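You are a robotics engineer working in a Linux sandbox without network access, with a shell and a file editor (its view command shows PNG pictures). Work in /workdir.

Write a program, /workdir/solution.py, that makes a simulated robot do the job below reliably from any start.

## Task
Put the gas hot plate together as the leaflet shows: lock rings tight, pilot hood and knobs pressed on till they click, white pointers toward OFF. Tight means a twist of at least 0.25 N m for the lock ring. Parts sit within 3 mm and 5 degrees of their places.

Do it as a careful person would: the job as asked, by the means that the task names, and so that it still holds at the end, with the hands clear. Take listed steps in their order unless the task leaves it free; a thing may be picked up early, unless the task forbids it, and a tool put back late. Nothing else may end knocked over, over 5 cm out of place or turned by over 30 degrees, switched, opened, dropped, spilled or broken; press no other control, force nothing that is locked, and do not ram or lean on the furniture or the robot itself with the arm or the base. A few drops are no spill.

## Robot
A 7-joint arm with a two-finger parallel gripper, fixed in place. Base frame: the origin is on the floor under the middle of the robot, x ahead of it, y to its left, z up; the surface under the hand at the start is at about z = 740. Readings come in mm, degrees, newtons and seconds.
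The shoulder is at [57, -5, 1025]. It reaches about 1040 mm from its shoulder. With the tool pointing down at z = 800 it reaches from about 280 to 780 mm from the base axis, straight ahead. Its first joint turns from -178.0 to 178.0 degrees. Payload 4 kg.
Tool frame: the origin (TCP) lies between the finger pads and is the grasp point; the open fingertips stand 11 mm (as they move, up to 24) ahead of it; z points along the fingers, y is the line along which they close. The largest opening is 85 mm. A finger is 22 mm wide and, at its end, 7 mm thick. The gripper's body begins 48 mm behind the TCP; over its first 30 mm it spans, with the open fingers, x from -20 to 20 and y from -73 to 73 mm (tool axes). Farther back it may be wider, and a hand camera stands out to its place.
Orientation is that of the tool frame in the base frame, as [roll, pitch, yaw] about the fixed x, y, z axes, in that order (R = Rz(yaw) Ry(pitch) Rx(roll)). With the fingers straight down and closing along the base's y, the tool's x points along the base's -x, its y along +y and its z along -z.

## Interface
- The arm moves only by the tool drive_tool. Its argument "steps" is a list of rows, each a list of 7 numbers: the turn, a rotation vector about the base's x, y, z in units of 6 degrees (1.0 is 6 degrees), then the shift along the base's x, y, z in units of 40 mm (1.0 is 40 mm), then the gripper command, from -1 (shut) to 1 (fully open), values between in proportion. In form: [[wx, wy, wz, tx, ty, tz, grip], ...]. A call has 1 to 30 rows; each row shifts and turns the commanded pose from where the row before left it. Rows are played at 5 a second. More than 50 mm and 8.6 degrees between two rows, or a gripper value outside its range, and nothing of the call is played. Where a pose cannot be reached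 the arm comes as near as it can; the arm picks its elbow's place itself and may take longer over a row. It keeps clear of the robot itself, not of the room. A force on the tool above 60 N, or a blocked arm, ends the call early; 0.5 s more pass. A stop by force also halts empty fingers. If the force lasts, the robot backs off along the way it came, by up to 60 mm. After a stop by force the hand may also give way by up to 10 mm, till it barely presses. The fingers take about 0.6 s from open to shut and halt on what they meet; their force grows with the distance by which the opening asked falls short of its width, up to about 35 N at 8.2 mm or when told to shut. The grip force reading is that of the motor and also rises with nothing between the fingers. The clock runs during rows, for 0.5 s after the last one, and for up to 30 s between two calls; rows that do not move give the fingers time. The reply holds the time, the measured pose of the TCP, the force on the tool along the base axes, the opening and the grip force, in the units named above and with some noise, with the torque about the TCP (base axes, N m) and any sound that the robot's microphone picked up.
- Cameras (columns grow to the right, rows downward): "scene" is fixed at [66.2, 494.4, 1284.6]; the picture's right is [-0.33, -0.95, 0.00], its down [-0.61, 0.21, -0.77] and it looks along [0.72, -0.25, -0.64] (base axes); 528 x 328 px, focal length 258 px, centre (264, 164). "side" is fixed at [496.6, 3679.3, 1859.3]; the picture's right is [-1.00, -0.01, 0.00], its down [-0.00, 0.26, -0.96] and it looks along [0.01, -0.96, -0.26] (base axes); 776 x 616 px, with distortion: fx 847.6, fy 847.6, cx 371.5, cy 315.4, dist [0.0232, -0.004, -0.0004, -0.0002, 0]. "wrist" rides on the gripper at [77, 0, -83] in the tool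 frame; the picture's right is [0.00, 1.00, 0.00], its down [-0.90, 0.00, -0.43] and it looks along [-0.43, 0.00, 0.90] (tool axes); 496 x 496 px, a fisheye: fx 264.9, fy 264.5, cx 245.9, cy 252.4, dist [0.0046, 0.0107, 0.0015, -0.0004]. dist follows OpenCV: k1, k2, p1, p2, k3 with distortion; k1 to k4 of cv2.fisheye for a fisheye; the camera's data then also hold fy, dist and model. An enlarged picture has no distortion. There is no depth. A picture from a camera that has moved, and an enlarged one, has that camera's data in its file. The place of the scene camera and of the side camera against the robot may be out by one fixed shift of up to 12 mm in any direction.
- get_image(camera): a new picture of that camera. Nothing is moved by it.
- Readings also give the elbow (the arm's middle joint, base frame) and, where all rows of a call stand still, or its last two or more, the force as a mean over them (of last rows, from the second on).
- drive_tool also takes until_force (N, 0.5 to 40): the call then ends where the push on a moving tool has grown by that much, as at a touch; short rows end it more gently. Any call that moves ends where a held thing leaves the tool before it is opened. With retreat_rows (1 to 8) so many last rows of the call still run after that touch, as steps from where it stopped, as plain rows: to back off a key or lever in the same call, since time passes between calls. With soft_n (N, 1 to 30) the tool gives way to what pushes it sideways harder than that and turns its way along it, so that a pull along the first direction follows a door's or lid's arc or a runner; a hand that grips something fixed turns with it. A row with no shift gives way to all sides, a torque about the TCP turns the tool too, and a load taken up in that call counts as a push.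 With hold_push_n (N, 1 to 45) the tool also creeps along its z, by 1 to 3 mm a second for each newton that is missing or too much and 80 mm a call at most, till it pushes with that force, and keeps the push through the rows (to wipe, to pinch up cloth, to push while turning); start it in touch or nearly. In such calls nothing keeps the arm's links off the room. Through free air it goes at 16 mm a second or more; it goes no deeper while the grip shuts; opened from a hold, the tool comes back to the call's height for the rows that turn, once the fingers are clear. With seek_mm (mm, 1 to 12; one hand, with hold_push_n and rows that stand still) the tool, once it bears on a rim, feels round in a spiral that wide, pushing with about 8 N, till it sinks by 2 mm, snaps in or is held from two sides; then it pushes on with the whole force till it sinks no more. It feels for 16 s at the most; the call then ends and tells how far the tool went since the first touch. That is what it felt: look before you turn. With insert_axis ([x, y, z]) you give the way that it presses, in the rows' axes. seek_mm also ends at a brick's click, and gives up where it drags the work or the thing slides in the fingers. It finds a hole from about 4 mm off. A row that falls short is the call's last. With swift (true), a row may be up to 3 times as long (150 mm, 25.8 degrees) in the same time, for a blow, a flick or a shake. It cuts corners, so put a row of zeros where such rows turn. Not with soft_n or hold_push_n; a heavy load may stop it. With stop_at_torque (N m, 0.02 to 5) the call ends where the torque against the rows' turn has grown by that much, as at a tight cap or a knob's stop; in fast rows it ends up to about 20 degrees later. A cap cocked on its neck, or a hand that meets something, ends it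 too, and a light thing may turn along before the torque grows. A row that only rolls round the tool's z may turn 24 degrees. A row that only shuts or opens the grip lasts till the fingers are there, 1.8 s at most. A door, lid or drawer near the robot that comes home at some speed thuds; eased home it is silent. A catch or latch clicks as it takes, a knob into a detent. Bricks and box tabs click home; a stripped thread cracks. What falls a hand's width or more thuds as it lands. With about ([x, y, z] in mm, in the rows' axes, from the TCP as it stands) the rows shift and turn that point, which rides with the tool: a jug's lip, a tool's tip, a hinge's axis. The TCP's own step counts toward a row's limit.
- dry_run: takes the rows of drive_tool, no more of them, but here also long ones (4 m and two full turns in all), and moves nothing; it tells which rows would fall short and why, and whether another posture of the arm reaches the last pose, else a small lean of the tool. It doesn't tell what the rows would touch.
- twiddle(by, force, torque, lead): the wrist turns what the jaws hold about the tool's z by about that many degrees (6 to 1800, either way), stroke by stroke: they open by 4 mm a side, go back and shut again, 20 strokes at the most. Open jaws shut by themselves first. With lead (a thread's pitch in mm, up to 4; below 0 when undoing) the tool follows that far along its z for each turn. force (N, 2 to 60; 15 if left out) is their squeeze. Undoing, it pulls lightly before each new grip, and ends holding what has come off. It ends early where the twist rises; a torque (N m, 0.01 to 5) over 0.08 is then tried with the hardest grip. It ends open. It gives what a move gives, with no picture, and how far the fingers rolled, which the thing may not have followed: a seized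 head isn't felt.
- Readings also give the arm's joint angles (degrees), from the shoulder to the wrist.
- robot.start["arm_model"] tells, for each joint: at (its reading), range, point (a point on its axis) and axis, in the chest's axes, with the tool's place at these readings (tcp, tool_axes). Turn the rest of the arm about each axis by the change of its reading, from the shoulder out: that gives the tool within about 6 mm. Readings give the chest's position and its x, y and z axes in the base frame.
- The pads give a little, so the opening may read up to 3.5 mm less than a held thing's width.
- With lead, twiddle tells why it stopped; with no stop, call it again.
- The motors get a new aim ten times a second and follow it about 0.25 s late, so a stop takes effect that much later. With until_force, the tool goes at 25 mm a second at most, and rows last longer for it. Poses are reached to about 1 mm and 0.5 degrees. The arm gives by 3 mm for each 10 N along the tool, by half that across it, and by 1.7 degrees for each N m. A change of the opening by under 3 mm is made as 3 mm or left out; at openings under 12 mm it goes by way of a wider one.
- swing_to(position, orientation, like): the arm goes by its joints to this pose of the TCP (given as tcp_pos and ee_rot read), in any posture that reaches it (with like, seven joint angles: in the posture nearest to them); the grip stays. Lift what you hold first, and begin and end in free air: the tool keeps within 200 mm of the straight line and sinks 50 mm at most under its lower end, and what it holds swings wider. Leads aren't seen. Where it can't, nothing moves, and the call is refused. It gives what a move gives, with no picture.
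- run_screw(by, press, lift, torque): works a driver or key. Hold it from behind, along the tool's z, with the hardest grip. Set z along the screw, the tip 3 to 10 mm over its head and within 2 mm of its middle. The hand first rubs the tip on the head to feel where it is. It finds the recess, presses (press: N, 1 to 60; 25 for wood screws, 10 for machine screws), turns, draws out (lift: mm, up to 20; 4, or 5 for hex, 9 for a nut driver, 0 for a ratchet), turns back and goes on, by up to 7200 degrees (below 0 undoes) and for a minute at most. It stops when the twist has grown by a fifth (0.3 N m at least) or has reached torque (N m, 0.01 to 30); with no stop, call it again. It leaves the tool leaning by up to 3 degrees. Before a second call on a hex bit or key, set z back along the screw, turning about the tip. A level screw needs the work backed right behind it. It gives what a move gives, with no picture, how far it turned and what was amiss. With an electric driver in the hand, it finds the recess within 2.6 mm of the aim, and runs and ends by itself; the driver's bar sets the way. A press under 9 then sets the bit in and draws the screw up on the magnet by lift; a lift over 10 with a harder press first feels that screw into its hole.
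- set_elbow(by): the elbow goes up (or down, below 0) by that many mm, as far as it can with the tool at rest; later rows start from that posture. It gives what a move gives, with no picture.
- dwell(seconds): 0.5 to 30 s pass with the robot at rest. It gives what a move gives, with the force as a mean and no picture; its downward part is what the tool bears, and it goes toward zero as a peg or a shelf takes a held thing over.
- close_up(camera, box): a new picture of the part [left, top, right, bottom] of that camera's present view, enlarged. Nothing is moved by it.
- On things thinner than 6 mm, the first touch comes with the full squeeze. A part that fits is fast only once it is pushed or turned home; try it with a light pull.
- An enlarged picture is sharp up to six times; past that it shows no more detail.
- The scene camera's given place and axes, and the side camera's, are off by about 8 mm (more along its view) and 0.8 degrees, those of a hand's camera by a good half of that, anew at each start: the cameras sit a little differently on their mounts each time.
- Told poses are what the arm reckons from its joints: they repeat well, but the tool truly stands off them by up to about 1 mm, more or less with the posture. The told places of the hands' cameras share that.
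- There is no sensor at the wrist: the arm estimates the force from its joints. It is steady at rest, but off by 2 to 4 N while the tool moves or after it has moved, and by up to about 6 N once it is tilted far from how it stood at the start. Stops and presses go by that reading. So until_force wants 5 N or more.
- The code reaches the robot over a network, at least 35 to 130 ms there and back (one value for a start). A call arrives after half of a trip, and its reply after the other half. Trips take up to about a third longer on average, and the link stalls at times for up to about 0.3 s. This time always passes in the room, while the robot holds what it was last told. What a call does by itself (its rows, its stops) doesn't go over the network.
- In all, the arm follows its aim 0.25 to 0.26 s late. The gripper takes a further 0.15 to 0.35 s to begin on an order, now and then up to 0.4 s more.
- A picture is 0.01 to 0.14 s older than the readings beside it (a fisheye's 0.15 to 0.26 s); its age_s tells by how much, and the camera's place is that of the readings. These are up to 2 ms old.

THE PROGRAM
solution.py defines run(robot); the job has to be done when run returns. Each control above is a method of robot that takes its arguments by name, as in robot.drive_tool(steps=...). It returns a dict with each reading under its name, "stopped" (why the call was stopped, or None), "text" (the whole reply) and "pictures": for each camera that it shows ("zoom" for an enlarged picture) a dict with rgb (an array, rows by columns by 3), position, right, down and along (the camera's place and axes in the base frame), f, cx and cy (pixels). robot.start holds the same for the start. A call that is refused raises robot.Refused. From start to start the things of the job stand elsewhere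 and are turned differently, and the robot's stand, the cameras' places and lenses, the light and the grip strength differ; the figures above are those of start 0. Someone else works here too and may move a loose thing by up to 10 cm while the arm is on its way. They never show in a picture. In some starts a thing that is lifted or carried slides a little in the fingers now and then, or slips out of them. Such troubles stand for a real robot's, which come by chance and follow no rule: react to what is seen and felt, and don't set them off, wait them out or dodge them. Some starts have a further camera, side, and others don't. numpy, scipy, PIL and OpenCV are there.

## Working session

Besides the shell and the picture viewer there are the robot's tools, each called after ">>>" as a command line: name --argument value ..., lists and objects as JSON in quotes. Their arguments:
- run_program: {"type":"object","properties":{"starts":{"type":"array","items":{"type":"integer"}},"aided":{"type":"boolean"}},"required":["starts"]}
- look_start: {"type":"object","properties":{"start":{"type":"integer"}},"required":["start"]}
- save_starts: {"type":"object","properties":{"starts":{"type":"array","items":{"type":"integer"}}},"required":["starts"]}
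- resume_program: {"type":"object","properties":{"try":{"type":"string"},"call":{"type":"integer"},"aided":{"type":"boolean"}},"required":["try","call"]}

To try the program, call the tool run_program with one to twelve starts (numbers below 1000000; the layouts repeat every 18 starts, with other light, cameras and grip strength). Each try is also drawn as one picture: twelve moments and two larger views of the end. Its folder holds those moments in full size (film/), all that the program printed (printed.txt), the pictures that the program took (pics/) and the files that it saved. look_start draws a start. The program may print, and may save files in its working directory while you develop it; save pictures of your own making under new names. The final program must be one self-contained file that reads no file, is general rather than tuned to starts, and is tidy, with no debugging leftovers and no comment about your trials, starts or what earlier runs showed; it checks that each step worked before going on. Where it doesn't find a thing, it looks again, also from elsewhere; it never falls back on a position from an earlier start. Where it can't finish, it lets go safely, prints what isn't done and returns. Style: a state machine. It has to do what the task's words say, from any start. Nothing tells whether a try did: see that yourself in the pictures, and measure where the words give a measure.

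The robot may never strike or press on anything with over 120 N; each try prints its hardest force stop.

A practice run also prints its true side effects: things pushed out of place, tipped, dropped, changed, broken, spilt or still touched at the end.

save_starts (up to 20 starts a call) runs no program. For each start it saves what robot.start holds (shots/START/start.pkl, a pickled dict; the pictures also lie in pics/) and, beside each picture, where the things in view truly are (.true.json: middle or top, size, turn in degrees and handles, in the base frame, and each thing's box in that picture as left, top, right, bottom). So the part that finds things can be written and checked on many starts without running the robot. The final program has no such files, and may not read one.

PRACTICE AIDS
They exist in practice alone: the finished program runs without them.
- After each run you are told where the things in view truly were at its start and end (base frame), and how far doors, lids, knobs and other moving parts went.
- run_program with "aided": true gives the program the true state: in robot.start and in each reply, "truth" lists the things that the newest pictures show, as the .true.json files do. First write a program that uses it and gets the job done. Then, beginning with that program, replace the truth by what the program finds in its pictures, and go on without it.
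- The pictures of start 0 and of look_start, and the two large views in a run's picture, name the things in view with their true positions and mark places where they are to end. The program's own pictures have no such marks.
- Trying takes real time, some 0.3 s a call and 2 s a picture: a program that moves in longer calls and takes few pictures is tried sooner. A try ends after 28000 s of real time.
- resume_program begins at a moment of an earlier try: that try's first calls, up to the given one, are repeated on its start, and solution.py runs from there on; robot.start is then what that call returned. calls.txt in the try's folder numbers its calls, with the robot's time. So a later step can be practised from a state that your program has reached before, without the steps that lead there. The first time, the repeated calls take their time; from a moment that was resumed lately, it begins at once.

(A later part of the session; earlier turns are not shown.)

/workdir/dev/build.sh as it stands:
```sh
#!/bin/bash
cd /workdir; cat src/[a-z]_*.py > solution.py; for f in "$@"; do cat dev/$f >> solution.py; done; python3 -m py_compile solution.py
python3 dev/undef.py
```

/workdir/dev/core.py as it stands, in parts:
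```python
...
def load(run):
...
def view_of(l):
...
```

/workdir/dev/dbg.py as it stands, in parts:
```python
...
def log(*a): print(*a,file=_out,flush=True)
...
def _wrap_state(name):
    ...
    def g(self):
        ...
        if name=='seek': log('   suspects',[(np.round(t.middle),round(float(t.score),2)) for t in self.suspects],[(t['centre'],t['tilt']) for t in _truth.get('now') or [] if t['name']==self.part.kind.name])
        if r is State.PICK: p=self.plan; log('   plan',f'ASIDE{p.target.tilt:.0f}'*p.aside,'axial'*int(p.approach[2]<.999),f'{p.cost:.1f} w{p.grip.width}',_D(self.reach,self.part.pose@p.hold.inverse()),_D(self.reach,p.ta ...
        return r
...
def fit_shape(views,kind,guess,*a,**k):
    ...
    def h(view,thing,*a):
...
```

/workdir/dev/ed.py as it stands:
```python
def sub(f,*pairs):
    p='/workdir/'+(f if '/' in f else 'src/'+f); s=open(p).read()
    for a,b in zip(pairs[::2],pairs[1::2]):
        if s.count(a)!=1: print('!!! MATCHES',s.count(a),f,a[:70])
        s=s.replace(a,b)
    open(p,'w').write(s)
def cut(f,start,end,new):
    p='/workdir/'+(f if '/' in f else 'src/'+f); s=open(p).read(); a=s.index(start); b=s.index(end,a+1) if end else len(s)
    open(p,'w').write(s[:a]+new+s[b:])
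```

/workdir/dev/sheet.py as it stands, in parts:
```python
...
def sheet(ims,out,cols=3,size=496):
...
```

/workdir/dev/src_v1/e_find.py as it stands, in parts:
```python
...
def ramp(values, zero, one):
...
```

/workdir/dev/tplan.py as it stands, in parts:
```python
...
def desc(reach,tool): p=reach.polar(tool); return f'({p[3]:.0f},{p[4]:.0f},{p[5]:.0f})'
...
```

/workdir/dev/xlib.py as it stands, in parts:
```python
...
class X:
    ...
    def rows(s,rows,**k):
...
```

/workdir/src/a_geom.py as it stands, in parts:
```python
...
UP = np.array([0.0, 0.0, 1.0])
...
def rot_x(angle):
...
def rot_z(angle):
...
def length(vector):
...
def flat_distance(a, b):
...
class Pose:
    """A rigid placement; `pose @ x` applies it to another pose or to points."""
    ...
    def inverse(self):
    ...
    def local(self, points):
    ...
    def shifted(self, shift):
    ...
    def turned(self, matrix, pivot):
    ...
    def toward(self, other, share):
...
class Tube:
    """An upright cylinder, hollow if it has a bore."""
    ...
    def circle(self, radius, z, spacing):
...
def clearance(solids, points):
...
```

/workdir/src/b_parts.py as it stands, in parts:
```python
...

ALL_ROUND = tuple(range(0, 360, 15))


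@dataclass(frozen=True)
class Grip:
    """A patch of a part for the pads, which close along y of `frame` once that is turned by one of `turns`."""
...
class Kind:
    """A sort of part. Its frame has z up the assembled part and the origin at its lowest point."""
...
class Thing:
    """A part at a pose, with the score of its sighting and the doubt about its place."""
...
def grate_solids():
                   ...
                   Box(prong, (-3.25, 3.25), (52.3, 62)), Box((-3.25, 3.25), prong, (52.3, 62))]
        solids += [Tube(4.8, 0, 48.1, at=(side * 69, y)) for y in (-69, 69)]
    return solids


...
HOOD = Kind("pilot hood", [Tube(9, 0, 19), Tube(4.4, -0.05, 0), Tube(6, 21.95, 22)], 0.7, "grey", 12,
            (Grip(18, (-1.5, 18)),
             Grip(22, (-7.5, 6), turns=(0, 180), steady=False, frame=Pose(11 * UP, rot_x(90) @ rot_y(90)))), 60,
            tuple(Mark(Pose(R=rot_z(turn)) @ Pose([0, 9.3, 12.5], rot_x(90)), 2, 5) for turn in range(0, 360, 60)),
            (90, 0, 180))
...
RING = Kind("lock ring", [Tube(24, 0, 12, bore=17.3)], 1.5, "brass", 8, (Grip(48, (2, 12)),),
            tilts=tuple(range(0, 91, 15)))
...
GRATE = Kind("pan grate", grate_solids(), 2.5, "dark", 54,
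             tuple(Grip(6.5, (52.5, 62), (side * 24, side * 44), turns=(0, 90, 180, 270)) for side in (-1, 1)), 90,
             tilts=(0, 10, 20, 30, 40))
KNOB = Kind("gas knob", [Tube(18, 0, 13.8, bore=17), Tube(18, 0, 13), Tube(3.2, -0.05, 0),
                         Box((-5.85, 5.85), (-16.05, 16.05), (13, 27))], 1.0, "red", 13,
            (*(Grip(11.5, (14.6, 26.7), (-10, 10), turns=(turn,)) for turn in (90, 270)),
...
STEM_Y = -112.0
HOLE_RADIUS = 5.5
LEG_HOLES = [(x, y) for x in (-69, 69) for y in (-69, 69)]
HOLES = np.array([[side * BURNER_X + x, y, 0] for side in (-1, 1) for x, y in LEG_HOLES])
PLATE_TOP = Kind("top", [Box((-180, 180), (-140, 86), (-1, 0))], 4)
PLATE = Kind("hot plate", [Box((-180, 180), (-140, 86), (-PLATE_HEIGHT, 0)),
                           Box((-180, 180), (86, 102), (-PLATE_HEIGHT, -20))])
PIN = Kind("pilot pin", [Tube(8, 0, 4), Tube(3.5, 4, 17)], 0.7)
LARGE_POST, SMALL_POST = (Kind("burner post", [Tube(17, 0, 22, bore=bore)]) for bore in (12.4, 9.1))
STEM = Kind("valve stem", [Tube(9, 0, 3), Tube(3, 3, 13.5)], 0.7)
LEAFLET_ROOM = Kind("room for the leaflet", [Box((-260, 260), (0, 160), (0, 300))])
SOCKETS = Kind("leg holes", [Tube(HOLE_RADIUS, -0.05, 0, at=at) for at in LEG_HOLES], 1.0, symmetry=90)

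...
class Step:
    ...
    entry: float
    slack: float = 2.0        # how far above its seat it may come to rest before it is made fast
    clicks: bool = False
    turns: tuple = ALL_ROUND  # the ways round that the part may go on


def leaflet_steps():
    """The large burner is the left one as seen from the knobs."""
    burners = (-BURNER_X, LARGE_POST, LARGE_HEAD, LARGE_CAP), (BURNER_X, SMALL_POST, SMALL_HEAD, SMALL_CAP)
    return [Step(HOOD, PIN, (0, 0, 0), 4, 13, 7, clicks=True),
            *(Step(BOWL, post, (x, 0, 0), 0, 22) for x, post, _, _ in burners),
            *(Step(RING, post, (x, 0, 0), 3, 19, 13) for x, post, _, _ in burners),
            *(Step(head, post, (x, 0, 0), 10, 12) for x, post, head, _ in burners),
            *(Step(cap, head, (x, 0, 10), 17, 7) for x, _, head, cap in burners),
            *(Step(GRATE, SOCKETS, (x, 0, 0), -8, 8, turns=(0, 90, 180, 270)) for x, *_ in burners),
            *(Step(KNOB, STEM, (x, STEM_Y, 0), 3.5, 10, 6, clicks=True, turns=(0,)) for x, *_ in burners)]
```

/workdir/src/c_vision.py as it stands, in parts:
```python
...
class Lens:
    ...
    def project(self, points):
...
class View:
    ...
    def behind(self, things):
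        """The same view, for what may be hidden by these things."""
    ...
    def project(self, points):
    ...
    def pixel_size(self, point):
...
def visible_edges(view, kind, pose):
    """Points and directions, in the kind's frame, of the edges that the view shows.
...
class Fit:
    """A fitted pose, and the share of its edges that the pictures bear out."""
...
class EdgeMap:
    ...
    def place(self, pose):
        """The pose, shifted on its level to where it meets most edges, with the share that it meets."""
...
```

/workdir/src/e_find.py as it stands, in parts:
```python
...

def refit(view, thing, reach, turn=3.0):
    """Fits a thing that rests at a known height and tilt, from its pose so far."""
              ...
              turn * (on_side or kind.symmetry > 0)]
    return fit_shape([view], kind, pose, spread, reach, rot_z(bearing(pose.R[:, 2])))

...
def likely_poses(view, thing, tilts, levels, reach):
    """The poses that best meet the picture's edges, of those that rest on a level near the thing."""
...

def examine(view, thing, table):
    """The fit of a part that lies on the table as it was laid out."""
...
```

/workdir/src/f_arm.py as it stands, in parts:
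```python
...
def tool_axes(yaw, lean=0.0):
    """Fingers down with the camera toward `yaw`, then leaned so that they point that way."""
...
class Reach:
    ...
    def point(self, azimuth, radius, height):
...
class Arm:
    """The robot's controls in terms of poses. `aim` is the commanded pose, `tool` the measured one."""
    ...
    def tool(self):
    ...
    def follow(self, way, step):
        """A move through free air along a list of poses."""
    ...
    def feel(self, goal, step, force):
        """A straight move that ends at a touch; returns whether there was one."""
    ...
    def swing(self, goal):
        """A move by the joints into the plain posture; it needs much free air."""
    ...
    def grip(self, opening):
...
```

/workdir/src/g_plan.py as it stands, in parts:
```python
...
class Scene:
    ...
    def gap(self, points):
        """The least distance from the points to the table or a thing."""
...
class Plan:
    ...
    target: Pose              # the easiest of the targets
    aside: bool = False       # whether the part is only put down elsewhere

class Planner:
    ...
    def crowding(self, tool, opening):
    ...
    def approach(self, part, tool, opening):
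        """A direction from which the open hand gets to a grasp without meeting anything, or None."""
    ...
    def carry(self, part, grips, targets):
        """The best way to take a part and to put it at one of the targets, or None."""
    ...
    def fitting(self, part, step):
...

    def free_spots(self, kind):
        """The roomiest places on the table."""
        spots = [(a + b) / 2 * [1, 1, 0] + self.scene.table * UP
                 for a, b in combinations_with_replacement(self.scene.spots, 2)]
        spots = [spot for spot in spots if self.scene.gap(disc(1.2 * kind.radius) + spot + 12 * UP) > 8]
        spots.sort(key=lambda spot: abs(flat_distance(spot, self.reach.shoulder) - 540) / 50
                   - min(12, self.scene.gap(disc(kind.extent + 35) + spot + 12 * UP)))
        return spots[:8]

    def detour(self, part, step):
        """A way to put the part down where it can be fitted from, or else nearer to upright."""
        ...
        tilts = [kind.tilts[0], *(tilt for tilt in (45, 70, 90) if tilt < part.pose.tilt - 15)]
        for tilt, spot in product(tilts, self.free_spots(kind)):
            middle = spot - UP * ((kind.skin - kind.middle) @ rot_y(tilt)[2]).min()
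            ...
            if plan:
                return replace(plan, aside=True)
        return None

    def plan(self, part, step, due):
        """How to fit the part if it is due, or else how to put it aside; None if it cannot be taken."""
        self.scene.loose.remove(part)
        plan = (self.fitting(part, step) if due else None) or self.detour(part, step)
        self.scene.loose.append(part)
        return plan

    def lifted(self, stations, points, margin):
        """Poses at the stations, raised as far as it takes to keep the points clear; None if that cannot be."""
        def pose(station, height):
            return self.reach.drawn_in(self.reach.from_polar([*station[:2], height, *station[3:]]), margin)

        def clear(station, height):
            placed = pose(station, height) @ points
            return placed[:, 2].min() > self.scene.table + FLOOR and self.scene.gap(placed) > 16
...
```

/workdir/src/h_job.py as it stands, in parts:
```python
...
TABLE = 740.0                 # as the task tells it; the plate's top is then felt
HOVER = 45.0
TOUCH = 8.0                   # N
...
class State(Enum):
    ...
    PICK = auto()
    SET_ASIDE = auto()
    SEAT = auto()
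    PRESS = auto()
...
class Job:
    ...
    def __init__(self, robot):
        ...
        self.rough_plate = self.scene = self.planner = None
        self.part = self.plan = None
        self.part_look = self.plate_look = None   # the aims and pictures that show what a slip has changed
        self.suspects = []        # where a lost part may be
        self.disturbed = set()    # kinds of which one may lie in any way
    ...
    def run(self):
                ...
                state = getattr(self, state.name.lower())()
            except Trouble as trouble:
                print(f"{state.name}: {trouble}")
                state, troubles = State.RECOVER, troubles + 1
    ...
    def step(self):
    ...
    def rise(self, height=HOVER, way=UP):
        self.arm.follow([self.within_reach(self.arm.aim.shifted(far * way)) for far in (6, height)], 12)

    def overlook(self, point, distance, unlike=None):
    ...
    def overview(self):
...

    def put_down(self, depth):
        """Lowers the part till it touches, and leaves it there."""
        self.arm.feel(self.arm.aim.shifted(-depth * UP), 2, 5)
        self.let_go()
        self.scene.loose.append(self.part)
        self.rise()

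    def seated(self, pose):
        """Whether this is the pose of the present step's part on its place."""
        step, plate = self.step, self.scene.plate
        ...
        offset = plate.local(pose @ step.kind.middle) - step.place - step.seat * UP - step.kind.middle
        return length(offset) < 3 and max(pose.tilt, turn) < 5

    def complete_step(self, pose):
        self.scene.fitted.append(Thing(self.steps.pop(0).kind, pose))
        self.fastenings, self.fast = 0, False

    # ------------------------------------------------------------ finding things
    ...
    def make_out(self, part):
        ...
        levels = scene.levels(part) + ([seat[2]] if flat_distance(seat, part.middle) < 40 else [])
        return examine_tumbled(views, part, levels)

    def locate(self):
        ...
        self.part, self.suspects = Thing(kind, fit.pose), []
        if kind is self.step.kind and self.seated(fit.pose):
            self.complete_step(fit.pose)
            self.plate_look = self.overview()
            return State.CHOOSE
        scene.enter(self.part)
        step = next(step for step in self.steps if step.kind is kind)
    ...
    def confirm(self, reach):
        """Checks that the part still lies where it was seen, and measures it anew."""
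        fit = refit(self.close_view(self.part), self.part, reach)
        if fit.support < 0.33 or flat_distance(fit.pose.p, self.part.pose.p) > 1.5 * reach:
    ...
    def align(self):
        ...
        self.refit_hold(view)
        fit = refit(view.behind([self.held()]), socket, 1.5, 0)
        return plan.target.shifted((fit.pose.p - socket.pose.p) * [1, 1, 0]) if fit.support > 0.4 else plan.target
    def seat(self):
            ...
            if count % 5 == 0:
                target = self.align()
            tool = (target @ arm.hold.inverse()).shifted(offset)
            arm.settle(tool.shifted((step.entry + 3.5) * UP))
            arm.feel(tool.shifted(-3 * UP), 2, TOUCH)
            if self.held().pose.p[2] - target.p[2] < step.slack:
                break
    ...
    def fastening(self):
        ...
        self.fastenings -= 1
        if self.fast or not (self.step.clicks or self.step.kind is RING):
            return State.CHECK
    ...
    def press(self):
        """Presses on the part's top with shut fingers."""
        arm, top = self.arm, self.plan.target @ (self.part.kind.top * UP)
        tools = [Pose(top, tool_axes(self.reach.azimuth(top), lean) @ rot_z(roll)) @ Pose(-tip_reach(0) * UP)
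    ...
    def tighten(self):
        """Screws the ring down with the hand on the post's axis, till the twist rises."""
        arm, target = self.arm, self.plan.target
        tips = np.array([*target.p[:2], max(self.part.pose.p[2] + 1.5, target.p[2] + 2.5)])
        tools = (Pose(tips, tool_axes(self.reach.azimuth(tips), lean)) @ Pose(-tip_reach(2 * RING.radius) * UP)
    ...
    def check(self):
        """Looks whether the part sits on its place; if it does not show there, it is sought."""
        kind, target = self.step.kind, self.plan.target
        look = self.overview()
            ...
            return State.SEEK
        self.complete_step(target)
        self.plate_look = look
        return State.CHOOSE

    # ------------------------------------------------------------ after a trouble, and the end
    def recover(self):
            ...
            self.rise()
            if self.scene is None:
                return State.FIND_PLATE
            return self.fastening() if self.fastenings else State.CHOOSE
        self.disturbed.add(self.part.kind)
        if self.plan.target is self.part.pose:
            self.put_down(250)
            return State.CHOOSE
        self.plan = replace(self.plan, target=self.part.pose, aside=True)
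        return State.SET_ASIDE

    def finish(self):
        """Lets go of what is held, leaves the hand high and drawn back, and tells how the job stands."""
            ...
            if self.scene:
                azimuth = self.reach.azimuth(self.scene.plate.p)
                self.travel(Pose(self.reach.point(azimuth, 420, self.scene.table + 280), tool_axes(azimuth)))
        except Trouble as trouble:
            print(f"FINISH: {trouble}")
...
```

```bash
cd /workdir; sed -i 's/Box((-5.85, 5.85), (-16.05, 16.05), (13, 27))\], 1.0, "red", 13,/Box((-5.85, 5.85), (-16.05, 16.05), (13, 27))], 1.0, "red", 12.9,/' src/b_parts.py; cat dev/tplan.py; time python3 dev/tplan.py 2>&1 | cut -c1-260
```

```text
import sys; sys.path.insert(0,'/workdir/dev')
from core import *
from layouts import layout
import time
def setup(s):
    L=layout(s)
    if s==9:
        T={(t['name'],tuple(t['centre'])):t for l in load('010_start9') for t in l['truth']}; L=list(T.values())
    st=pickle.load(open(f'/workdir/shots/{s}/start.pkl','rb')); reach=Reach(st)
    t=[t for t in L if t['name']=='gas hot plate'][0]; R=rot_z(t['yaw']); plate=Pose(np.array([*t['centre'][:2],810])+R@[0,19,0],R)
    sc=Scene(plate,None,reach.shoulder)
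    for t in L:
        if t['name'] in KN:
            k=KN[t['name']]; sc.loose.append(Thing(k,lying(k,[*t['centre'][:2],749],t['yaw']) if k is HOOD else Pose([*t['centre'][:2],740],rot_z(t['yaw'])),1,3))
    sc.spots=[t.middle for t in sc.loose]
    return sc,reach
def lying(kind, middle, yaw): return Pose(middle, rot_z(yaw) @ rot_y(-90)) @ Pose(-kind.middle)
def desc(reach,tool): p=reach.polar(tool); return f'({p[3]:.0f},{p[4]:.0f},{p[5]:.0f})'
if __name__=='__main__':
  for s in eval(sys.argv[1]):
    sc,reach=setup(s); P=Planner(sc,reach); out=[]; t0=time.time()
    for step in leaflet_steps():
        part=min(sc.of_kind(step.kind),key=lambda t:flat_distance(t.middle,sc.plate@step.place)); part.doubt=0; txt=step.kind.name.split()[-1]
        plan=P.plan(part,step,True)
        if not plan: out.append(txt+' FAIL'); sc.loose.remove(part); continue
        if plan.aside:
            txt+=f' ASIDE{plan.cost:.0f}'; part.pose=plan.target; plan=P.plan(part,step,True)
        a,b=part.pose@plan.hold.inverse(),plan.target@plan.hold.inverse(); sc.loose.remove(part)
        cargo=plan.hold@step.kind.skin
        try: way=P.crossing(reach.polar(reach.drawn_in(a.shifted(plan.approach*45),20)),reach.drawn_in(b.shifted(UP*(step.entry+26)),20),plan.grip.width,cargo)
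        except Trouble: out.append(txt+' NOWAY'); continue
        sc.fitted.append(Thing(step.kind,plan.target))
        hz=max(sc.hazard(w@cargo.mean(0)) for w in way)
        if plan.cost>float(sys.argv[2]) or 'ASIDE' in txt or plan.approach[2]<.999 or hz>3.5: out.append(f'{txt} {plan.cost:.1f}'+desc(reach,a)+desc(reach,b)+'ax'*int(plan.approach[2]<.999)+f'h{hz:.0f}')
        if len(sys.argv)>3: print(txt,[int((w@cargo)[:,2].min()-740) for w in way[::2]])
    print(s,f'{time.time()-t0:.0f}s',' | '.join(out),flush=True)
Traceback (most recent call last):
  File "/workdir/dev/tplan.py", line 20, in <module>
    for s in eval(sys.argv[1]):
                  ~~~~~~~~^^^
IndexError: list index out of range
real	0m0.474s
user	0m0.594s
sys	0m0.058s
```

```bash
cd /workdir; cat > /tmp/k.py <<'E'
import sys; sys.path.insert(0,'/workdir/dev')
from core import *
ims=[]
for run in ('017_start18','017_start22','017_start24','017_start27','013_start31','013_start20'):
    L=load(run)
    l=[l for l in L if l['tag']=='seat hood'][0]; v=view_of(l); st=l['st']; pose=Pose(*st['plate'])
    f=refit(v.behind([Thing(HOOD,v.tool@Pose(*st['hold']))]),Thing(PIN,pose),1.5,0)
    c=v.project(pose@(9*UP)); h=int(15/v.pixel_size(pose.p))
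    M=np.array([[140/h,0,140-c[0]*140/h],[0,140/h,140-c[1]*140/h]])
    ims.append(cv2.warpAffine(np.clip(v.rgb,0,255).astype(np.uint8),M,(280,280),flags=cv2.INTER_CUBIC))
    im=ims[-1].copy(); p,t=visible_edges(v,PIN,f.pose)
    for u in v.project(f.pose@p): cv2.circle(im,tuple(int(round(x)) for x in M@[*u,1]),1,(0,255,0),-1)
    ims.append(im)
sheet(ims[::2]+ims[1::2],'/tmp/s.png',6,280)
E
python3 /tmp/k.py
```

```text
(no output)
```

View /tmp/s.png

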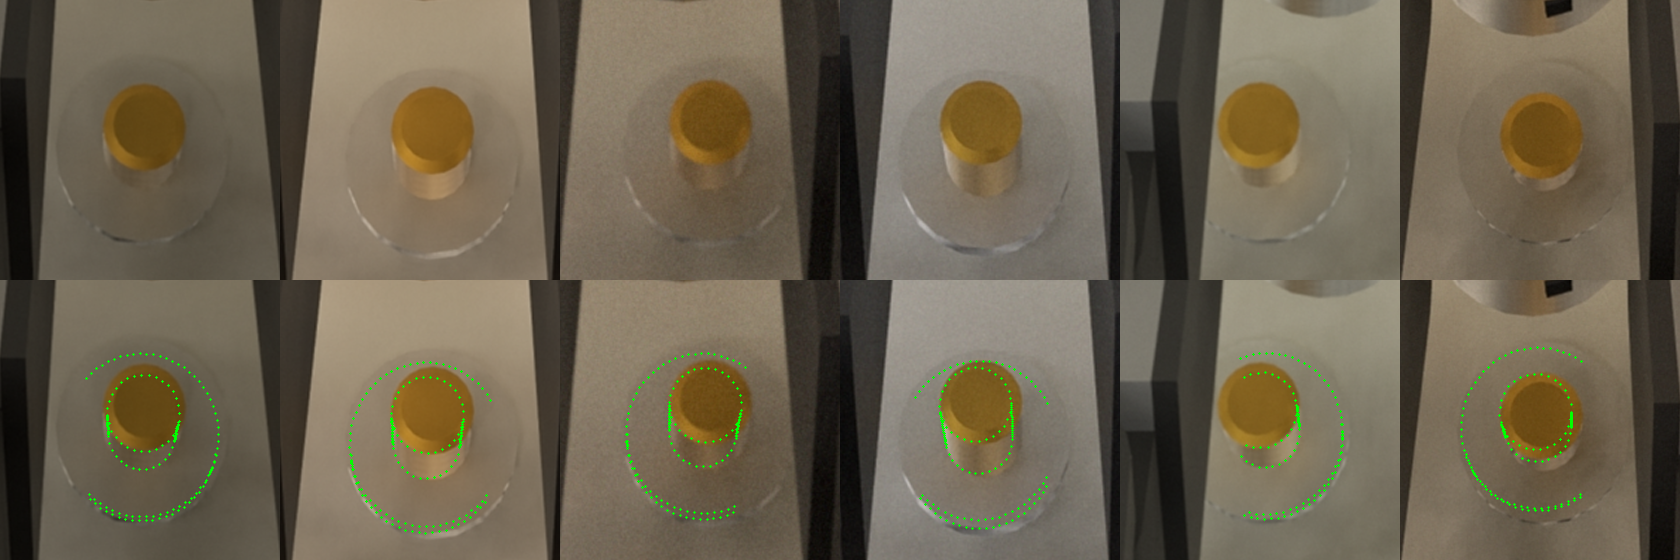

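```bash
cd /workdir; cat > /tmp/k.py <<'E'
import sys; sys.path.insert(0,'/workdir/dev')
from core import *
def views(tag,places):
    V=[]
    for d in sorted(glob.glob('/workdir/runs/01[2367]*/log.pkl')):
        for l in load(d[:-8]):
            st=l['st']
            if l['tag']==tag and st['hold'] is not None and l['cam'].get('model')!='fisheye':
                v=view_of(l); h=Thing(KN[st['part'][0]],v.tool@Pose(*st['hold'])); plate=Pose(*st['plate'])
                V.append((v.behind([h]),min((plate@Pose(p) for p in places),key=lambda q:flat_distance(q.p,h.pose.p))))
    return V
def mk(p): return Kind('k',[Tube(p['R'],0,p['H']),Tube(p['r'],p['H'],p['t']),Tube(p['c'],p['t'],p['t']+p['u'])],0.7)
def ev(p,V,show=False):
    k=mk(p); r=[]
    for v,g in V:
        f=refit(v,Thing(k,g),1.5,0); r.append([f.support,*((f.pose.p-g.p)@rot_z(v.tool.yaw))])
    r=np.array(r)
    if show: print(' supports',np.sort(r[:,0]),'shift',r[:,1:3].mean(0),r[:,1:3].std(0))
    return r[:,0].mean()
for V,p in ((views('seat hood',[(0,0,0)]),dict(R=9,H=4,r=4,t=17,c=3.1,u=.9)),(views('seat knob',[(x,STEM_Y,0) for x in(-92,92)])[::2],dict(R=9,H=3,r=3,t=13,c=2.3,u=.7))):
    best=ev(p,V,True); print(len(V),best)
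    for sc in (1,.5,.3):
        for key,st in dict(R=.4,r=.2,t=1,H=1,c=.25,u=.4).items():
            for s in (1,-1):
                for _ in range(4):
                    q=dict(p); q[key]+=s*st*sc; e=ev(q,V) if q[key]>0 else 0
                    if e>best+.002: best,p=e,q
                    else: break
    print(best,{k:round(x,2) for k,x in p.items()}); ev(p,V,True)
E
time python3 /tmp/k.py
```

```text
 supports [0.18 0.58 0.59 0.62 0.63 0.64 0.65 0.66 0.67 0.69 0.74 0.74] shift [-0.21 -0.47] [0.36 0.46]
12 0.6134932630643511
0.6386730762129513 {'R': 9, 'H': 4.0, 'r': 3.9, 't': 17, 'c': 2.85, 'u': 1.3}
 supports [0.17 0.6  0.62 0.63 0.64 0.67 0.68 0.69 0.69 0.72 0.76 0.78] shift [-0.21 -0.44] [0.38 0.46]
 supports [0.   0.63 0.63 0.66 0.67 0.69 0.7 ] shift [ 0.19 -0.39] [0.29 0.5 ]
7 0.5682743510920839
0.7510057796714015 {'R': 9.08, 'H': 3, 'r': 3.1, 't': 13.0, 'c': 1.92, 'u': 0.7}
 supports [0.65 0.69 0.74 0.75 0.77 0.83 0.83] shift [ 0.13 -0.36] [0.28 0.51]
real	0m23.045s
user	0m22.389s
sys	0m0.470s
```

```bash
cd /workdir; time python3 dev/tplan.py 'range(18)' 7 2>&1 | cut -c1-260
```

```text
0 13s hood ASIDE4 13.8(32,14,-66)(-1,-55,-1)h1 | knob 10.3(-12,-22,151)(-3,25,7)h2
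1 10s hood 15.9(23,19,-51)(-29,-53,-29)h2
2 14s hood ASIDE6 14.7(-33,-13,112)(-3,-55,-3)h0 | knob ASIDE10 2.4(0,-0,124)(0,-0,7)h0
3 12s hood ASIDE4 14.8(32,-14,-114)(1,-55,2)h0
4 9s hood 15.2(34,7,-79)(-5,-55,-5)h2
5 13s hood ASIDE1 13.7(-36,17,65)(-3,-50,-3)h1 | knob ASIDE4 2.2(0,-0,-119)(0,-0,-12)h0
6 14s hood ASIDE0 15.3(-7,-50,-8)(-39,7,80)h1 | ring 19.8(42,-16,69)(0,-45,0)h3 | knob ASIDE1 2.3(0,-0,121)(0,-0,0)h2
7 14s hood ASIDE1 13.9(37,15,-68)(-10,-49,-12)h3
8 10s hood 17.8(9,23,-21)(-17,-63,-15)h0 | grate 7.4(17,-25,34)(-12,-27,-24)h2
9 12s hood ASIDE3 14.8(32,-13,-113)(-1,-55,-1)h0 | grate 34.6(-54,-36,-56)(-41,-50,-40)h1
10 10s hood 18.8(19,-16,-131)(-9,-64,-8)h2
11 16s hood ASIDE6 14.9(-34,-21,122)(-5,-50,-6)h0 | knob ASIDE6 1.1(0,-0,-75)(0,-0,6)h2
12 10s hood 14.0(-22,28,38)(-0,-55,-0)h0
13 10s hood 14.6(-4,30,8)(-10,-59,-10)h2 | ring 13.6(-5,-45,-6)(3,-45,3)h2
14 19s hood ASIDE7 13.5(-24,26,42)(11,-54,12)h1
15 14s hood ASIDE4 16.7(42,15,109)(-29,34,41)h0 | knob ASIDE1 3.7(0,-0,144)(0,-0,-10)h0
16 14s hood ASIDE0 15.4(28,-29,-136)(-7,-49,-8)h0 | ring 3.9(5,-25,10)(1,-25,3)h4 | knob ASIDE1 3.2(0,-0,-136)(0,-0,3)h0
17 12s hood 16.7(-2,25,5)(8,-64,7)h2 | knob ASIDE6 1.7(0,-0,107)(0,-0,-4)h0
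real	3m45.094s
user	3m43.132s
sys	0m0.088s
```

```bash
cd /workdir; cat > /tmp/e.py <<'E'
import sys; sys.path.insert(0,'/workdir/dev')
from ed import *
sub('b_parts.py',
'[Tube(8, 0, 4), Tube(3.5, 4, 17)]','[Tube(9, 0, 4), Tube(3.9, 4, 17), Tube(2.85, 17, 18.3)]',
'[Tube(9, 0, 3), Tube(3, 3, 13.5)]','[Tube(9.1, 0, 3), Tube(3.1, 3, 13), Tube(1.9, 13, 13.7)]',
'''    slack: float = 2.0        # how far above its seat it may come to rest before it is made fast''',
'''    slack: float              # how far above its seat it may stop and yet have gone on''',
'(x, 0, 0), 0, 22)','(x, 0, 0), 0, 22, 9)',
'(x, 0, 0), 10, 12)','(x, 0, 0), 10, 12, 4)',
'(x, 0, 10), 17, 7)','(x, 0, 10), 17, 7, 3)',
'(x, 0, 0), -8, 8, turns','(x, 0, 0), -8, 8, 3, turns',
'''             tilts=(0, 10, 20, 30, 40))
''','''             tilts=(0, 10, 20, 30, 40))
LEG_GRIPS = [Grip(9.6, (12, 36), frame=Pose([*at, 0])) for at in LEGS]
''',
'''LEG_HOLES = [(x, y) for x in (-69, 69) for y in (-69, 69)]
''','',
'for x, y in LEG_HOLES]','for x, y in LEGS]',
'for at in LEG_HOLES]','for at in LEGS]',
'''        solids += [Tube(4.8, 0, 48.1, at=(side * 69, y)) for y in (-69, 69)]
    return solids''','''    return solids + [Tube(4.8, 0, 48.1, at=at) for at in LEGS]''',
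'''ALL_ROUND = tuple(range(0, 360, 15))
''','''ALL_ROUND = tuple(range(0, 360, 15))
LEGS = list(product((-69, 69), repeat=2))
''',
'''    turns: tuple = ALL_ROUND  # the ways round that the part may go on
''','''    turns: tuple = ALL_ROUND  # the ways round that the part may go on

    @property
    def needs_fastening(self):
        return self.clicks or self.kind is RING
''')

sub('e_find.py',
'def refit(view, thing, reach, turn=3.0):','def refit(views, thing, reach, turn=3.0):',
'return fit_shape([view], kind, pose, spread, reach, rot_z','return fit_shape(views, kind, pose, spread, reach, rot_z')
cut('e_find.py','def examine(view',None,'''def best_resting(views, kind, poses):
    fits = [refit(views, Thing(kind, pose), 2 + kind.extent / 12, 8) for pose in poses]
    return max((refit(views, Thing(kind, fit.pose), 1) for fit in fits), key=lambda fit: fit.support)


def examine(view, thing, table):
    """The fit of a part that lies on the table as it was laid out."""
    return best_resting([view], thing.kind, likely_poses(view, thing, thing.kind.tilts[:1], [table], 12)[:8])


def examine_tumbled(views, thing, levels, plate):
    """The fit of a part that may lie in any way, on one of the levels or on other things."""
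    kind = thing.kind

    def depth(pose):
        return -clearance(PLATE.solids, plate.local(pose @ kind.skin)).min()

    def free_fit(pose, reach):
        return fit_shape(views, kind, pose, [reach, reach, reach, 8, 8, 8], reach)

    def merit(fit):
        height = min((fit.pose @ kind.skin)[:, 2].min() - np.array(levels), key=abs)
        return fit.support - 0.06 * ramp(height, 1.5, 5) - 0.6 * ramp(max(-height, depth(fit.pose)), 2, 10)

    likely = [pose for pose in likely_poses(views[0], thing, kind.tilts, levels, kind.extent + 10) if depth(pose) < 12]
    poses = likely[:24] + [pose.turned(pose.R @ rot_x(180) @ pose.R.T, pose @ (kind.level * UP))
                           for pose in likely[:6] if 180 in kind.tilts]
    fits = sorted((free_fit(pose, 2 + kind.extent / 10) for pose in poses), key=merit)
    best = max((free_fit(fit.pose, 2) for fit in fits[-8:]), key=merit, default=Fit(thing.pose, 0.0))
    for tilt in {kind.tilts[0], 0, 180} & set(kind.tilts):
        resting = [pose for pose in likely if abs(pose.tilt - tilt) < 1][:4]
        if resting and merit(fit := best_resting(views, kind, resting)) + 0.04 > merit(best):
            best = replace(fit, support=fit.support + 0.04)
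    return replace(best, support=merit(best))


''')

sub('g_plan.py',
'''@dataclass
class Plan:''','''class Purpose(Enum):
    FIT = auto()
    SET_ASIDE = auto()
    TOW = auto()


@dataclass
class Plan:''',
'''    aside: bool = False       # whether the part is only put down elsewhere''','''    purpose: Purpose = Purpose.FIT''',
'return replace(plan, aside=True)','return replace(plan, purpose=Purpose.SET_ASIDE)',
'''    def plan(self, part, step, due):''','''    def towing(self, part):
        """A way to draw a grate that stands far out nearer by one of its legs, or None."""
        if part.kind is not GRATE or part.pose.tilt > 3 or flat_distance(part.middle, self.reach.shoulder) < 830:
            return None
        for far, turn in product((140, 100, 60), (0, -20, 20, -40, 40)):
            target = part.pose.shifted(-far * rot_z(self.reach.azimuth(part.middle) + turn)[:, 0])
            way = [part.pose.toward(target, share) for share in np.linspace(0.2, 1, 9)]
            if all(self.scene.gap(pose @ part.kind.skin + 9 * UP) > 7 for pose in way):
                plan = self.carry(part, LEG_GRIPS, [target])
                if plan and all(self.crowding(pose @ plan.hold.inverse(), plan.grip.width) < np.inf for pose in way):
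                    return replace(plan, purpose=Purpose.TOW)
        return None

    def plan(self, part, step, due):''',
'''        plan = (self.fitting(part, step) if due else None) or self.detour(part, step)
''','''        plan = self.fitting(part, step) if due else None
        if plan is None or plan.cost > 12:
            plan = self.towing(part) or plan or self.detour(part, step)
''',
'"""How to fit the part if it is due, or else how to put it aside; None if it cannot be taken."""',
'"""How to fit the part if it is due, or else how to move it; None if it cannot be taken."""')

sub('h_job.py',
'''    SET_ASIDE = auto()
''','''    TOW = auto()
    SET_ASIDE = auto()
''',
'''        self.part = self.plan = None
''','''        self.part = self.plan = None
        self.target = None        # the pose that the present step's part is to end in
''',
'except Trouble as trouble:\n                print(f"{state.name}','except (Trouble, ValueError) as trouble:\n                print(f"{state.name}',
'''        self.arm.follow([self.within_reach(self.arm.aim.shifted(far * way)) for far in (6, height)], 12)
''','''        if self.arm.aim.p[2] < TABLE + 260:
            self.arm.follow([self.within_reach(self.arm.aim.shifted(far * way)) for far in (6, height)], 12)

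    def withdraw(self):
        """Takes the hand up and back toward the robot, into the plain posture."""
        azimuth = self.reach.azimuth(self.scene.plate.p)
        goal = Pose(self.reach.point(azimuth, 420, self.scene.table + 280), tool_axes(azimuth))
        if self.arm.contorted:
            self.rise(goal.p[2] - self.arm.aim.p[2])
            self.arm.swing(goal)
        else:
            self.travel(goal)
''',
'''    def seated(self, pose):
        """Whether this is the pose of the present step's part on its place."""''','''    def seated(self, pose, slack=0.0):
        """Whether this is the pose of the present step's part on its place, or up to `slack` above it."""''',
'''        return length(offset) < 3 and''','''        return length(offset - np.clip(offset[2], 0, slack) * UP) < 3 and''',
'''    def complete_step(self, pose):
        self.scene.fitted.append(Thing(self.steps.pop(0).kind, pose))
        self.fastenings, self.fast = 0, False
''','''    def complete_step(self, look):
        self.scene.fitted.append(Thing(self.steps.pop(0).kind, self.target))
        self.plate_look, self.fastenings, self.fast = look, 0, False
        return State.CHOOSE
''',
'return examine_tumbled(views, part, levels)','return examine_tumbled(views, part, levels, scene.plate)',
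'''        if kind is self.step.kind and self.seated(fit.pose):
            self.complete_step(fit.pose)
            self.plate_look = self.overview()
            return State.CHOOSE
''','''        if kind is self.step.kind and self.seated(fit.pose, self.step.slack * self.step.needs_fastening):
            self.target = Pose(scene.plate @ (self.step.place + self.step.seat * UP), rot_z(fit.pose.yaw))
            self.fastenings = 3
            return self.fastening() if self.step.needs_fastening else self.complete_step(self.overview())
''',
'fit = refit(self.close_view(self.part), self.part, reach)','fit = refit([self.close_view(self.part)], self.part, reach)',
'''        self.scene.loose.remove(part)
        self.rise(HOVER, plan.approach)
        self.refit_hold(self.close_view(self.held()))
        return State.SET_ASIDE if plan.aside else State.SEAT
''','''        self.scene.loose.remove(part)
        if plan.purpose is Purpose.TOW:
            return State.TOW
        self.rise(HOVER, plan.approach)
        self.refit_hold(self.close_view(self.held()))
        return State.SEAT if plan.purpose is Purpose.FIT else State.SET_ASIDE

    def tow(self):
        self.arm.feel(self.plan.target @ self.arm.hold.inverse(), 5, 2 * TOUCH)
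        self.leave()
        return State.LOCATE
''',
'''    def put_down(self, depth):
        """Lowers the part till it touches, and leaves it there."""
        self.arm.feel(self.arm.aim.shifted(-depth * UP), 2, 5)
        self.let_go()
        self.scene.loose.append(self.part)
        self.rise()
''','''    def leave(self):
        self.let_go()
        self.scene.loose.append(self.part)
        self.rise(HOVER, -self.arm.aim.R[:, 2] if self.plan.purpose is Purpose.TOW else UP)

    def put_down(self, depth):
        """Lowers the part till it touches, and leaves it there."""
        self.arm.feel(self.arm.aim.shifted(-depth * UP), 2, 5)
        self.leave()
''',
'refit(view.behind([self.held()]), socket, 1.5, 0)','refit([view.behind([self.held()])], socket, 1.5, 0)',
'''                target = self.align()
            tool = (target @''','''                self.target = self.align()
            tool = (self.target @''',
'self.held().pose.p[2] - target.p[2] < step.slack','self.held().pose.p[2] - self.target.p[2] < step.slack',
'if self.fast or not (self.step.clicks or self.step.kind is RING):','if self.fast or not self.step.needs_fastening:',
'arm, top = self.arm, self.plan.target @','arm, top = self.arm, self.target @',
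'arm, target = self.arm, self.plan.target\n','arm, target = self.arm, self.target\n',
'kind, target = self.step.kind, self.plan.target','kind, target = self.step.kind, self.target',
'''        self.complete_step(target)
        self.plate_look = look
        return State.CHOOSE
''','''        return self.complete_step(look)
''',
'''            if self.scene is None:
                return State.FIND_PLATE
            return self.fastening() if self.fastenings else State.CHOOSE
        self.disturbed.add(self.part.kind)
        if self.plan.target is self.part.pose:
            self.put_down(250)
            return State.CHOOSE
        self.plan = replace(self.plan, target=self.part.pose, aside=True)
''','''            if self.scene is None:
                return State.FIND_PLATE
            if arm.contorted:
                self.withdraw()
            return self.fastening() if self.fastenings else State.CHOOSE
        self.disturbed.add(self.part.kind)
        if self.plan.target is self.part.pose or self.plan.purpose is Purpose.TOW:
            self.put_down(250)
            return State.CHOOSE
        self.plan = replace(self.plan, target=self.part.pose, purpose=Purpose.SET_ASIDE)
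''',
'''                azimuth = self.reach.azimuth(self.scene.plate.p)
                self.travel(Pose(self.reach.point(azimuth, 420, self.scene.table + 280), tool_axes(azimuth)))
''','''                self.withdraw()
''')
sub('dev/dbg.py',"f'ASIDE{p.target.tilt:.0f}'*p.aside","f'{p.purpose.name}{p.target.tilt:.0f}'")
sub('dev/tplan.py','if plan.aside:','if plan.purpose is not Purpose.FIT:',"txt+=f' ASIDE{plan.cost:.0f}';","txt+=f' ASIDE {plan.purpose.name} {plan.cost:.0f}'+desc(reach,part.pose@plan.hold.inverse())+'ax'*int(plan.approach[2]<.999)+str(np.round(plan.target.p-part.pose.p));")
E
python3 /tmp/e.py; dev/build.sh dbg.py; python3 dev/tplan.py '[9]' 7; cat dev/ttumb.py
```

```text
9 16s hood ASIDE SET_ASIDE 3(0,0,-82)[-195.  506.    0.] 14.8(32,-13,-113)(-1,-55,-1)h0 | grate ASIDE TOW 5(4,-30,8)ax[-137.  -28.    0.] 6.1(-20,-15,-53)(-12,-22,-30)h0
import sys,time; sys.path.insert(0,'/workdir/dev')
from core import *
from texam import nearest
rng=np.random.default_rng(0); ims=[]
for d in sorted(glob.glob('/workdir/runs/015*/log.pkl')):
    d=d[:-8]; L=load(d)
    for l in L:
        if l['tag'].startswith('drop') and l['cam'].get('model')!='fisheye':
            n=l['tag'][5:]; k=KN[n]; body=Thing(PLATE,Pose(*l['st']['plate'])); key=f"{d[-2:]}:{l['i']}"
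            v=view_of(l).behind([body]); t=nearest(l,v,n); c=np.array(t['centre'])
            if len(sys.argv)>1 and key not in sys.argv[1:]: continue
            if len(sys.argv)==1 and t['tilt']==0 and t['foot_top_z'][0]==740 and k in(RING,BOWL): continue
            th=Thing(k,Pose(c-k.middle+rng.normal(0,k.extent/5,3)*[1,1,0])); top=body.pose.p[2]
            g=clearance(PLATE.solids,body.pose.local([*c[:2],top-30]))
            levels=[top-70]*int(g>-k.extent)+[top]*int(g<0)
            t0=time.time(); f=examine_tumbled([v],th,levels); dt=time.time()-t0
            e=f.pose@k.middle-c; tl=f.pose.tilt
            if k is RING and t['tilt']>90: tl=180-tl
            bad=np.linalg.norm(e)>3 or abs(tl-t['tilt'])>5
            print(key,n[-9:],f's{f.support:.2f}',np.round(e,1),round(tl),t['tilt'],f'{dt:.0f}s','BAD'*int(bad),flush=True)
            if bad: ims.append(draw(v,k,f.pose,r=2))
if ims: sheet(ims,'/tmp/s.png',5,300)
```

```bash
cd /workdir; cat > /tmp/e.py <<'E'
import sys; sys.path.insert(0,'/workdir/dev')
from ed import *
sub('g_plan.py',
'''    def free_spots(self, kind):
        """The roomiest places on the table."""
''','''    def free_spots(self, part):
        """Places on the table that are roomy, handy and not far from the part."""
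        kind = part.kind
''',
'''        spots.sort(key=lambda spot: abs(flat_distance(spot, self.reach.shoulder) - 540) / 50
''','''        spots.sort(key=lambda spot: abs(flat_distance(spot, self.reach.shoulder) - 540) / 50
                   + flat_distance(spot, part.middle) / 100
''',
'self.free_spots(kind)','self.free_spots(part)')
sub('dev/ttumb.py','examine_tumbled([v],th,levels)','examine_tumbled([v],th,levels,body.pose)')
E
python3 /tmp/e.py
cat > dev/drop.py <<'E'

# ---- forced drops, to practise the recovery
_rng=[None]; _dropped=set(); _count=Counter(); _fuse=[None]
DROP_SHARE=1.0
_call2=Arm.call
def _dropcall(self,control,**a):
    j=_job[0]
    if control=='drive_tool' and self.hold is not None and j.scene and _tag[0][:4]=='seat' and len(j.steps) not in _dropped:
        if _rng[0] is None: _rng[0]=np.random.default_rng(int(abs(j.scene.plate.p[0])*1000)+SEED)
        _dropped.add(len(j.steps)); rows=a['steps']
        if _rng[0].random()<DROP_SHARE and any(w in j.step.kind.name for w in DROP_KINDS):
            k=int(_rng[0].integers(0,len(rows)+1)); wide=min(1,(self.opening+14)/42.5-1)
            a['steps']=rows[:k]+[[*r[:6],wide] for r in rows[k:k+1]][:1]
            a['steps']=a['steps'][:27]+[[0,0,0,0,0,0,wide]]*2
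            _call2(self,control,**a); r=_call2(self,control,steps=[[0,0,0,0,0,0,-1.0]])
            log('   DROPPED',j.step.kind.name,'at',self.tool.p,'row',k,'of',len(rows)); return r
    return _call2(self,control,**a)
Arm.call=_dropcall
_choose=Job.choose
def _dchoose(self):
    _count[len(self.steps)]+=1
    if self.steps and (_count[len(self.steps)]>10 or self.surveys>2):
        log('GIVEUP',self.step.kind.name); self.steps.pop(0); self.suspects=[]; self.surveys=0
    return _choose(self)
Job.choose=_dchoose
MOST_TROUBLES,MOST_STATES=60,400
SEED=0; DROP_KINDS=['']
E
cat > dev/dsumm.py <<'E'
import sys,glob,re
for d in sorted(glob.glob('/workdir/runs/'+sys.argv[1]+'*')):
    L=open(d+'/out.txt').read().split('\n'); print('==',d.split('/')[-1],[l for l in L if l.startswith('FINISH')][-1:] )
    cur=None
    for l in L+['END']:
        if 'DROPPED' in l or 'has slipped' in l and not cur or l.startswith(('END','GIVEUP','Traceback','TIMEOUT')) or (l.startswith('CHECK') and cur):
            if cur: print('  ',' '.join(cur)[:int(sys.argv[2]) if len(sys.argv)>2 else 420], '-> '+l.split(' #')[0][:30]); cur=None
            elif l.startswith(('GIVEUP','Traceback','TIMEOUT')): print('  ',l)
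            if 'DROPPED' in l: cur=[l.split(' at ')[0].split()[-1].upper()]
            elif 'has slipped' in l: cur=['NATURAL']
        elif cur:
            m=re.search(r'pic (\d+) (TUMBLED|examine) s(-?[\d.]+).* tilt ([\d.]+) (?:err \[(.*?)\] true yaw \S+ tilt (\d+) foot (\d+))?',l)
            if m:
                e=max(abs(float(x)) for x in m[5].split()) if m[5] else 99
                cur.append(f'[p{m[1]} s{m[3]} t{float(m[4]):.0f}/{m[6]} f{m[7]} e{e:.0f}]')
            elif l.startswith('   plan'): cur.append(l.split()[1].replace('SET_ASIDE','A')+':'+re.search(r' (\d+)\.\d w',l)[1])
            elif 'TROUBLE' in l and not (len(cur)==1 and 'slipped' in l): cur.append('!'+l.split('|')[0][11:].replace('the ','')[-28:].strip().replace(' ','_'))
            elif l.startswith(('SURVEY','PRESS','SEEK')) and len(cur)>1: cur.append(l.split()[0])
E
dev/build.sh dbg.py drop.py
```

```text
(no output)
```

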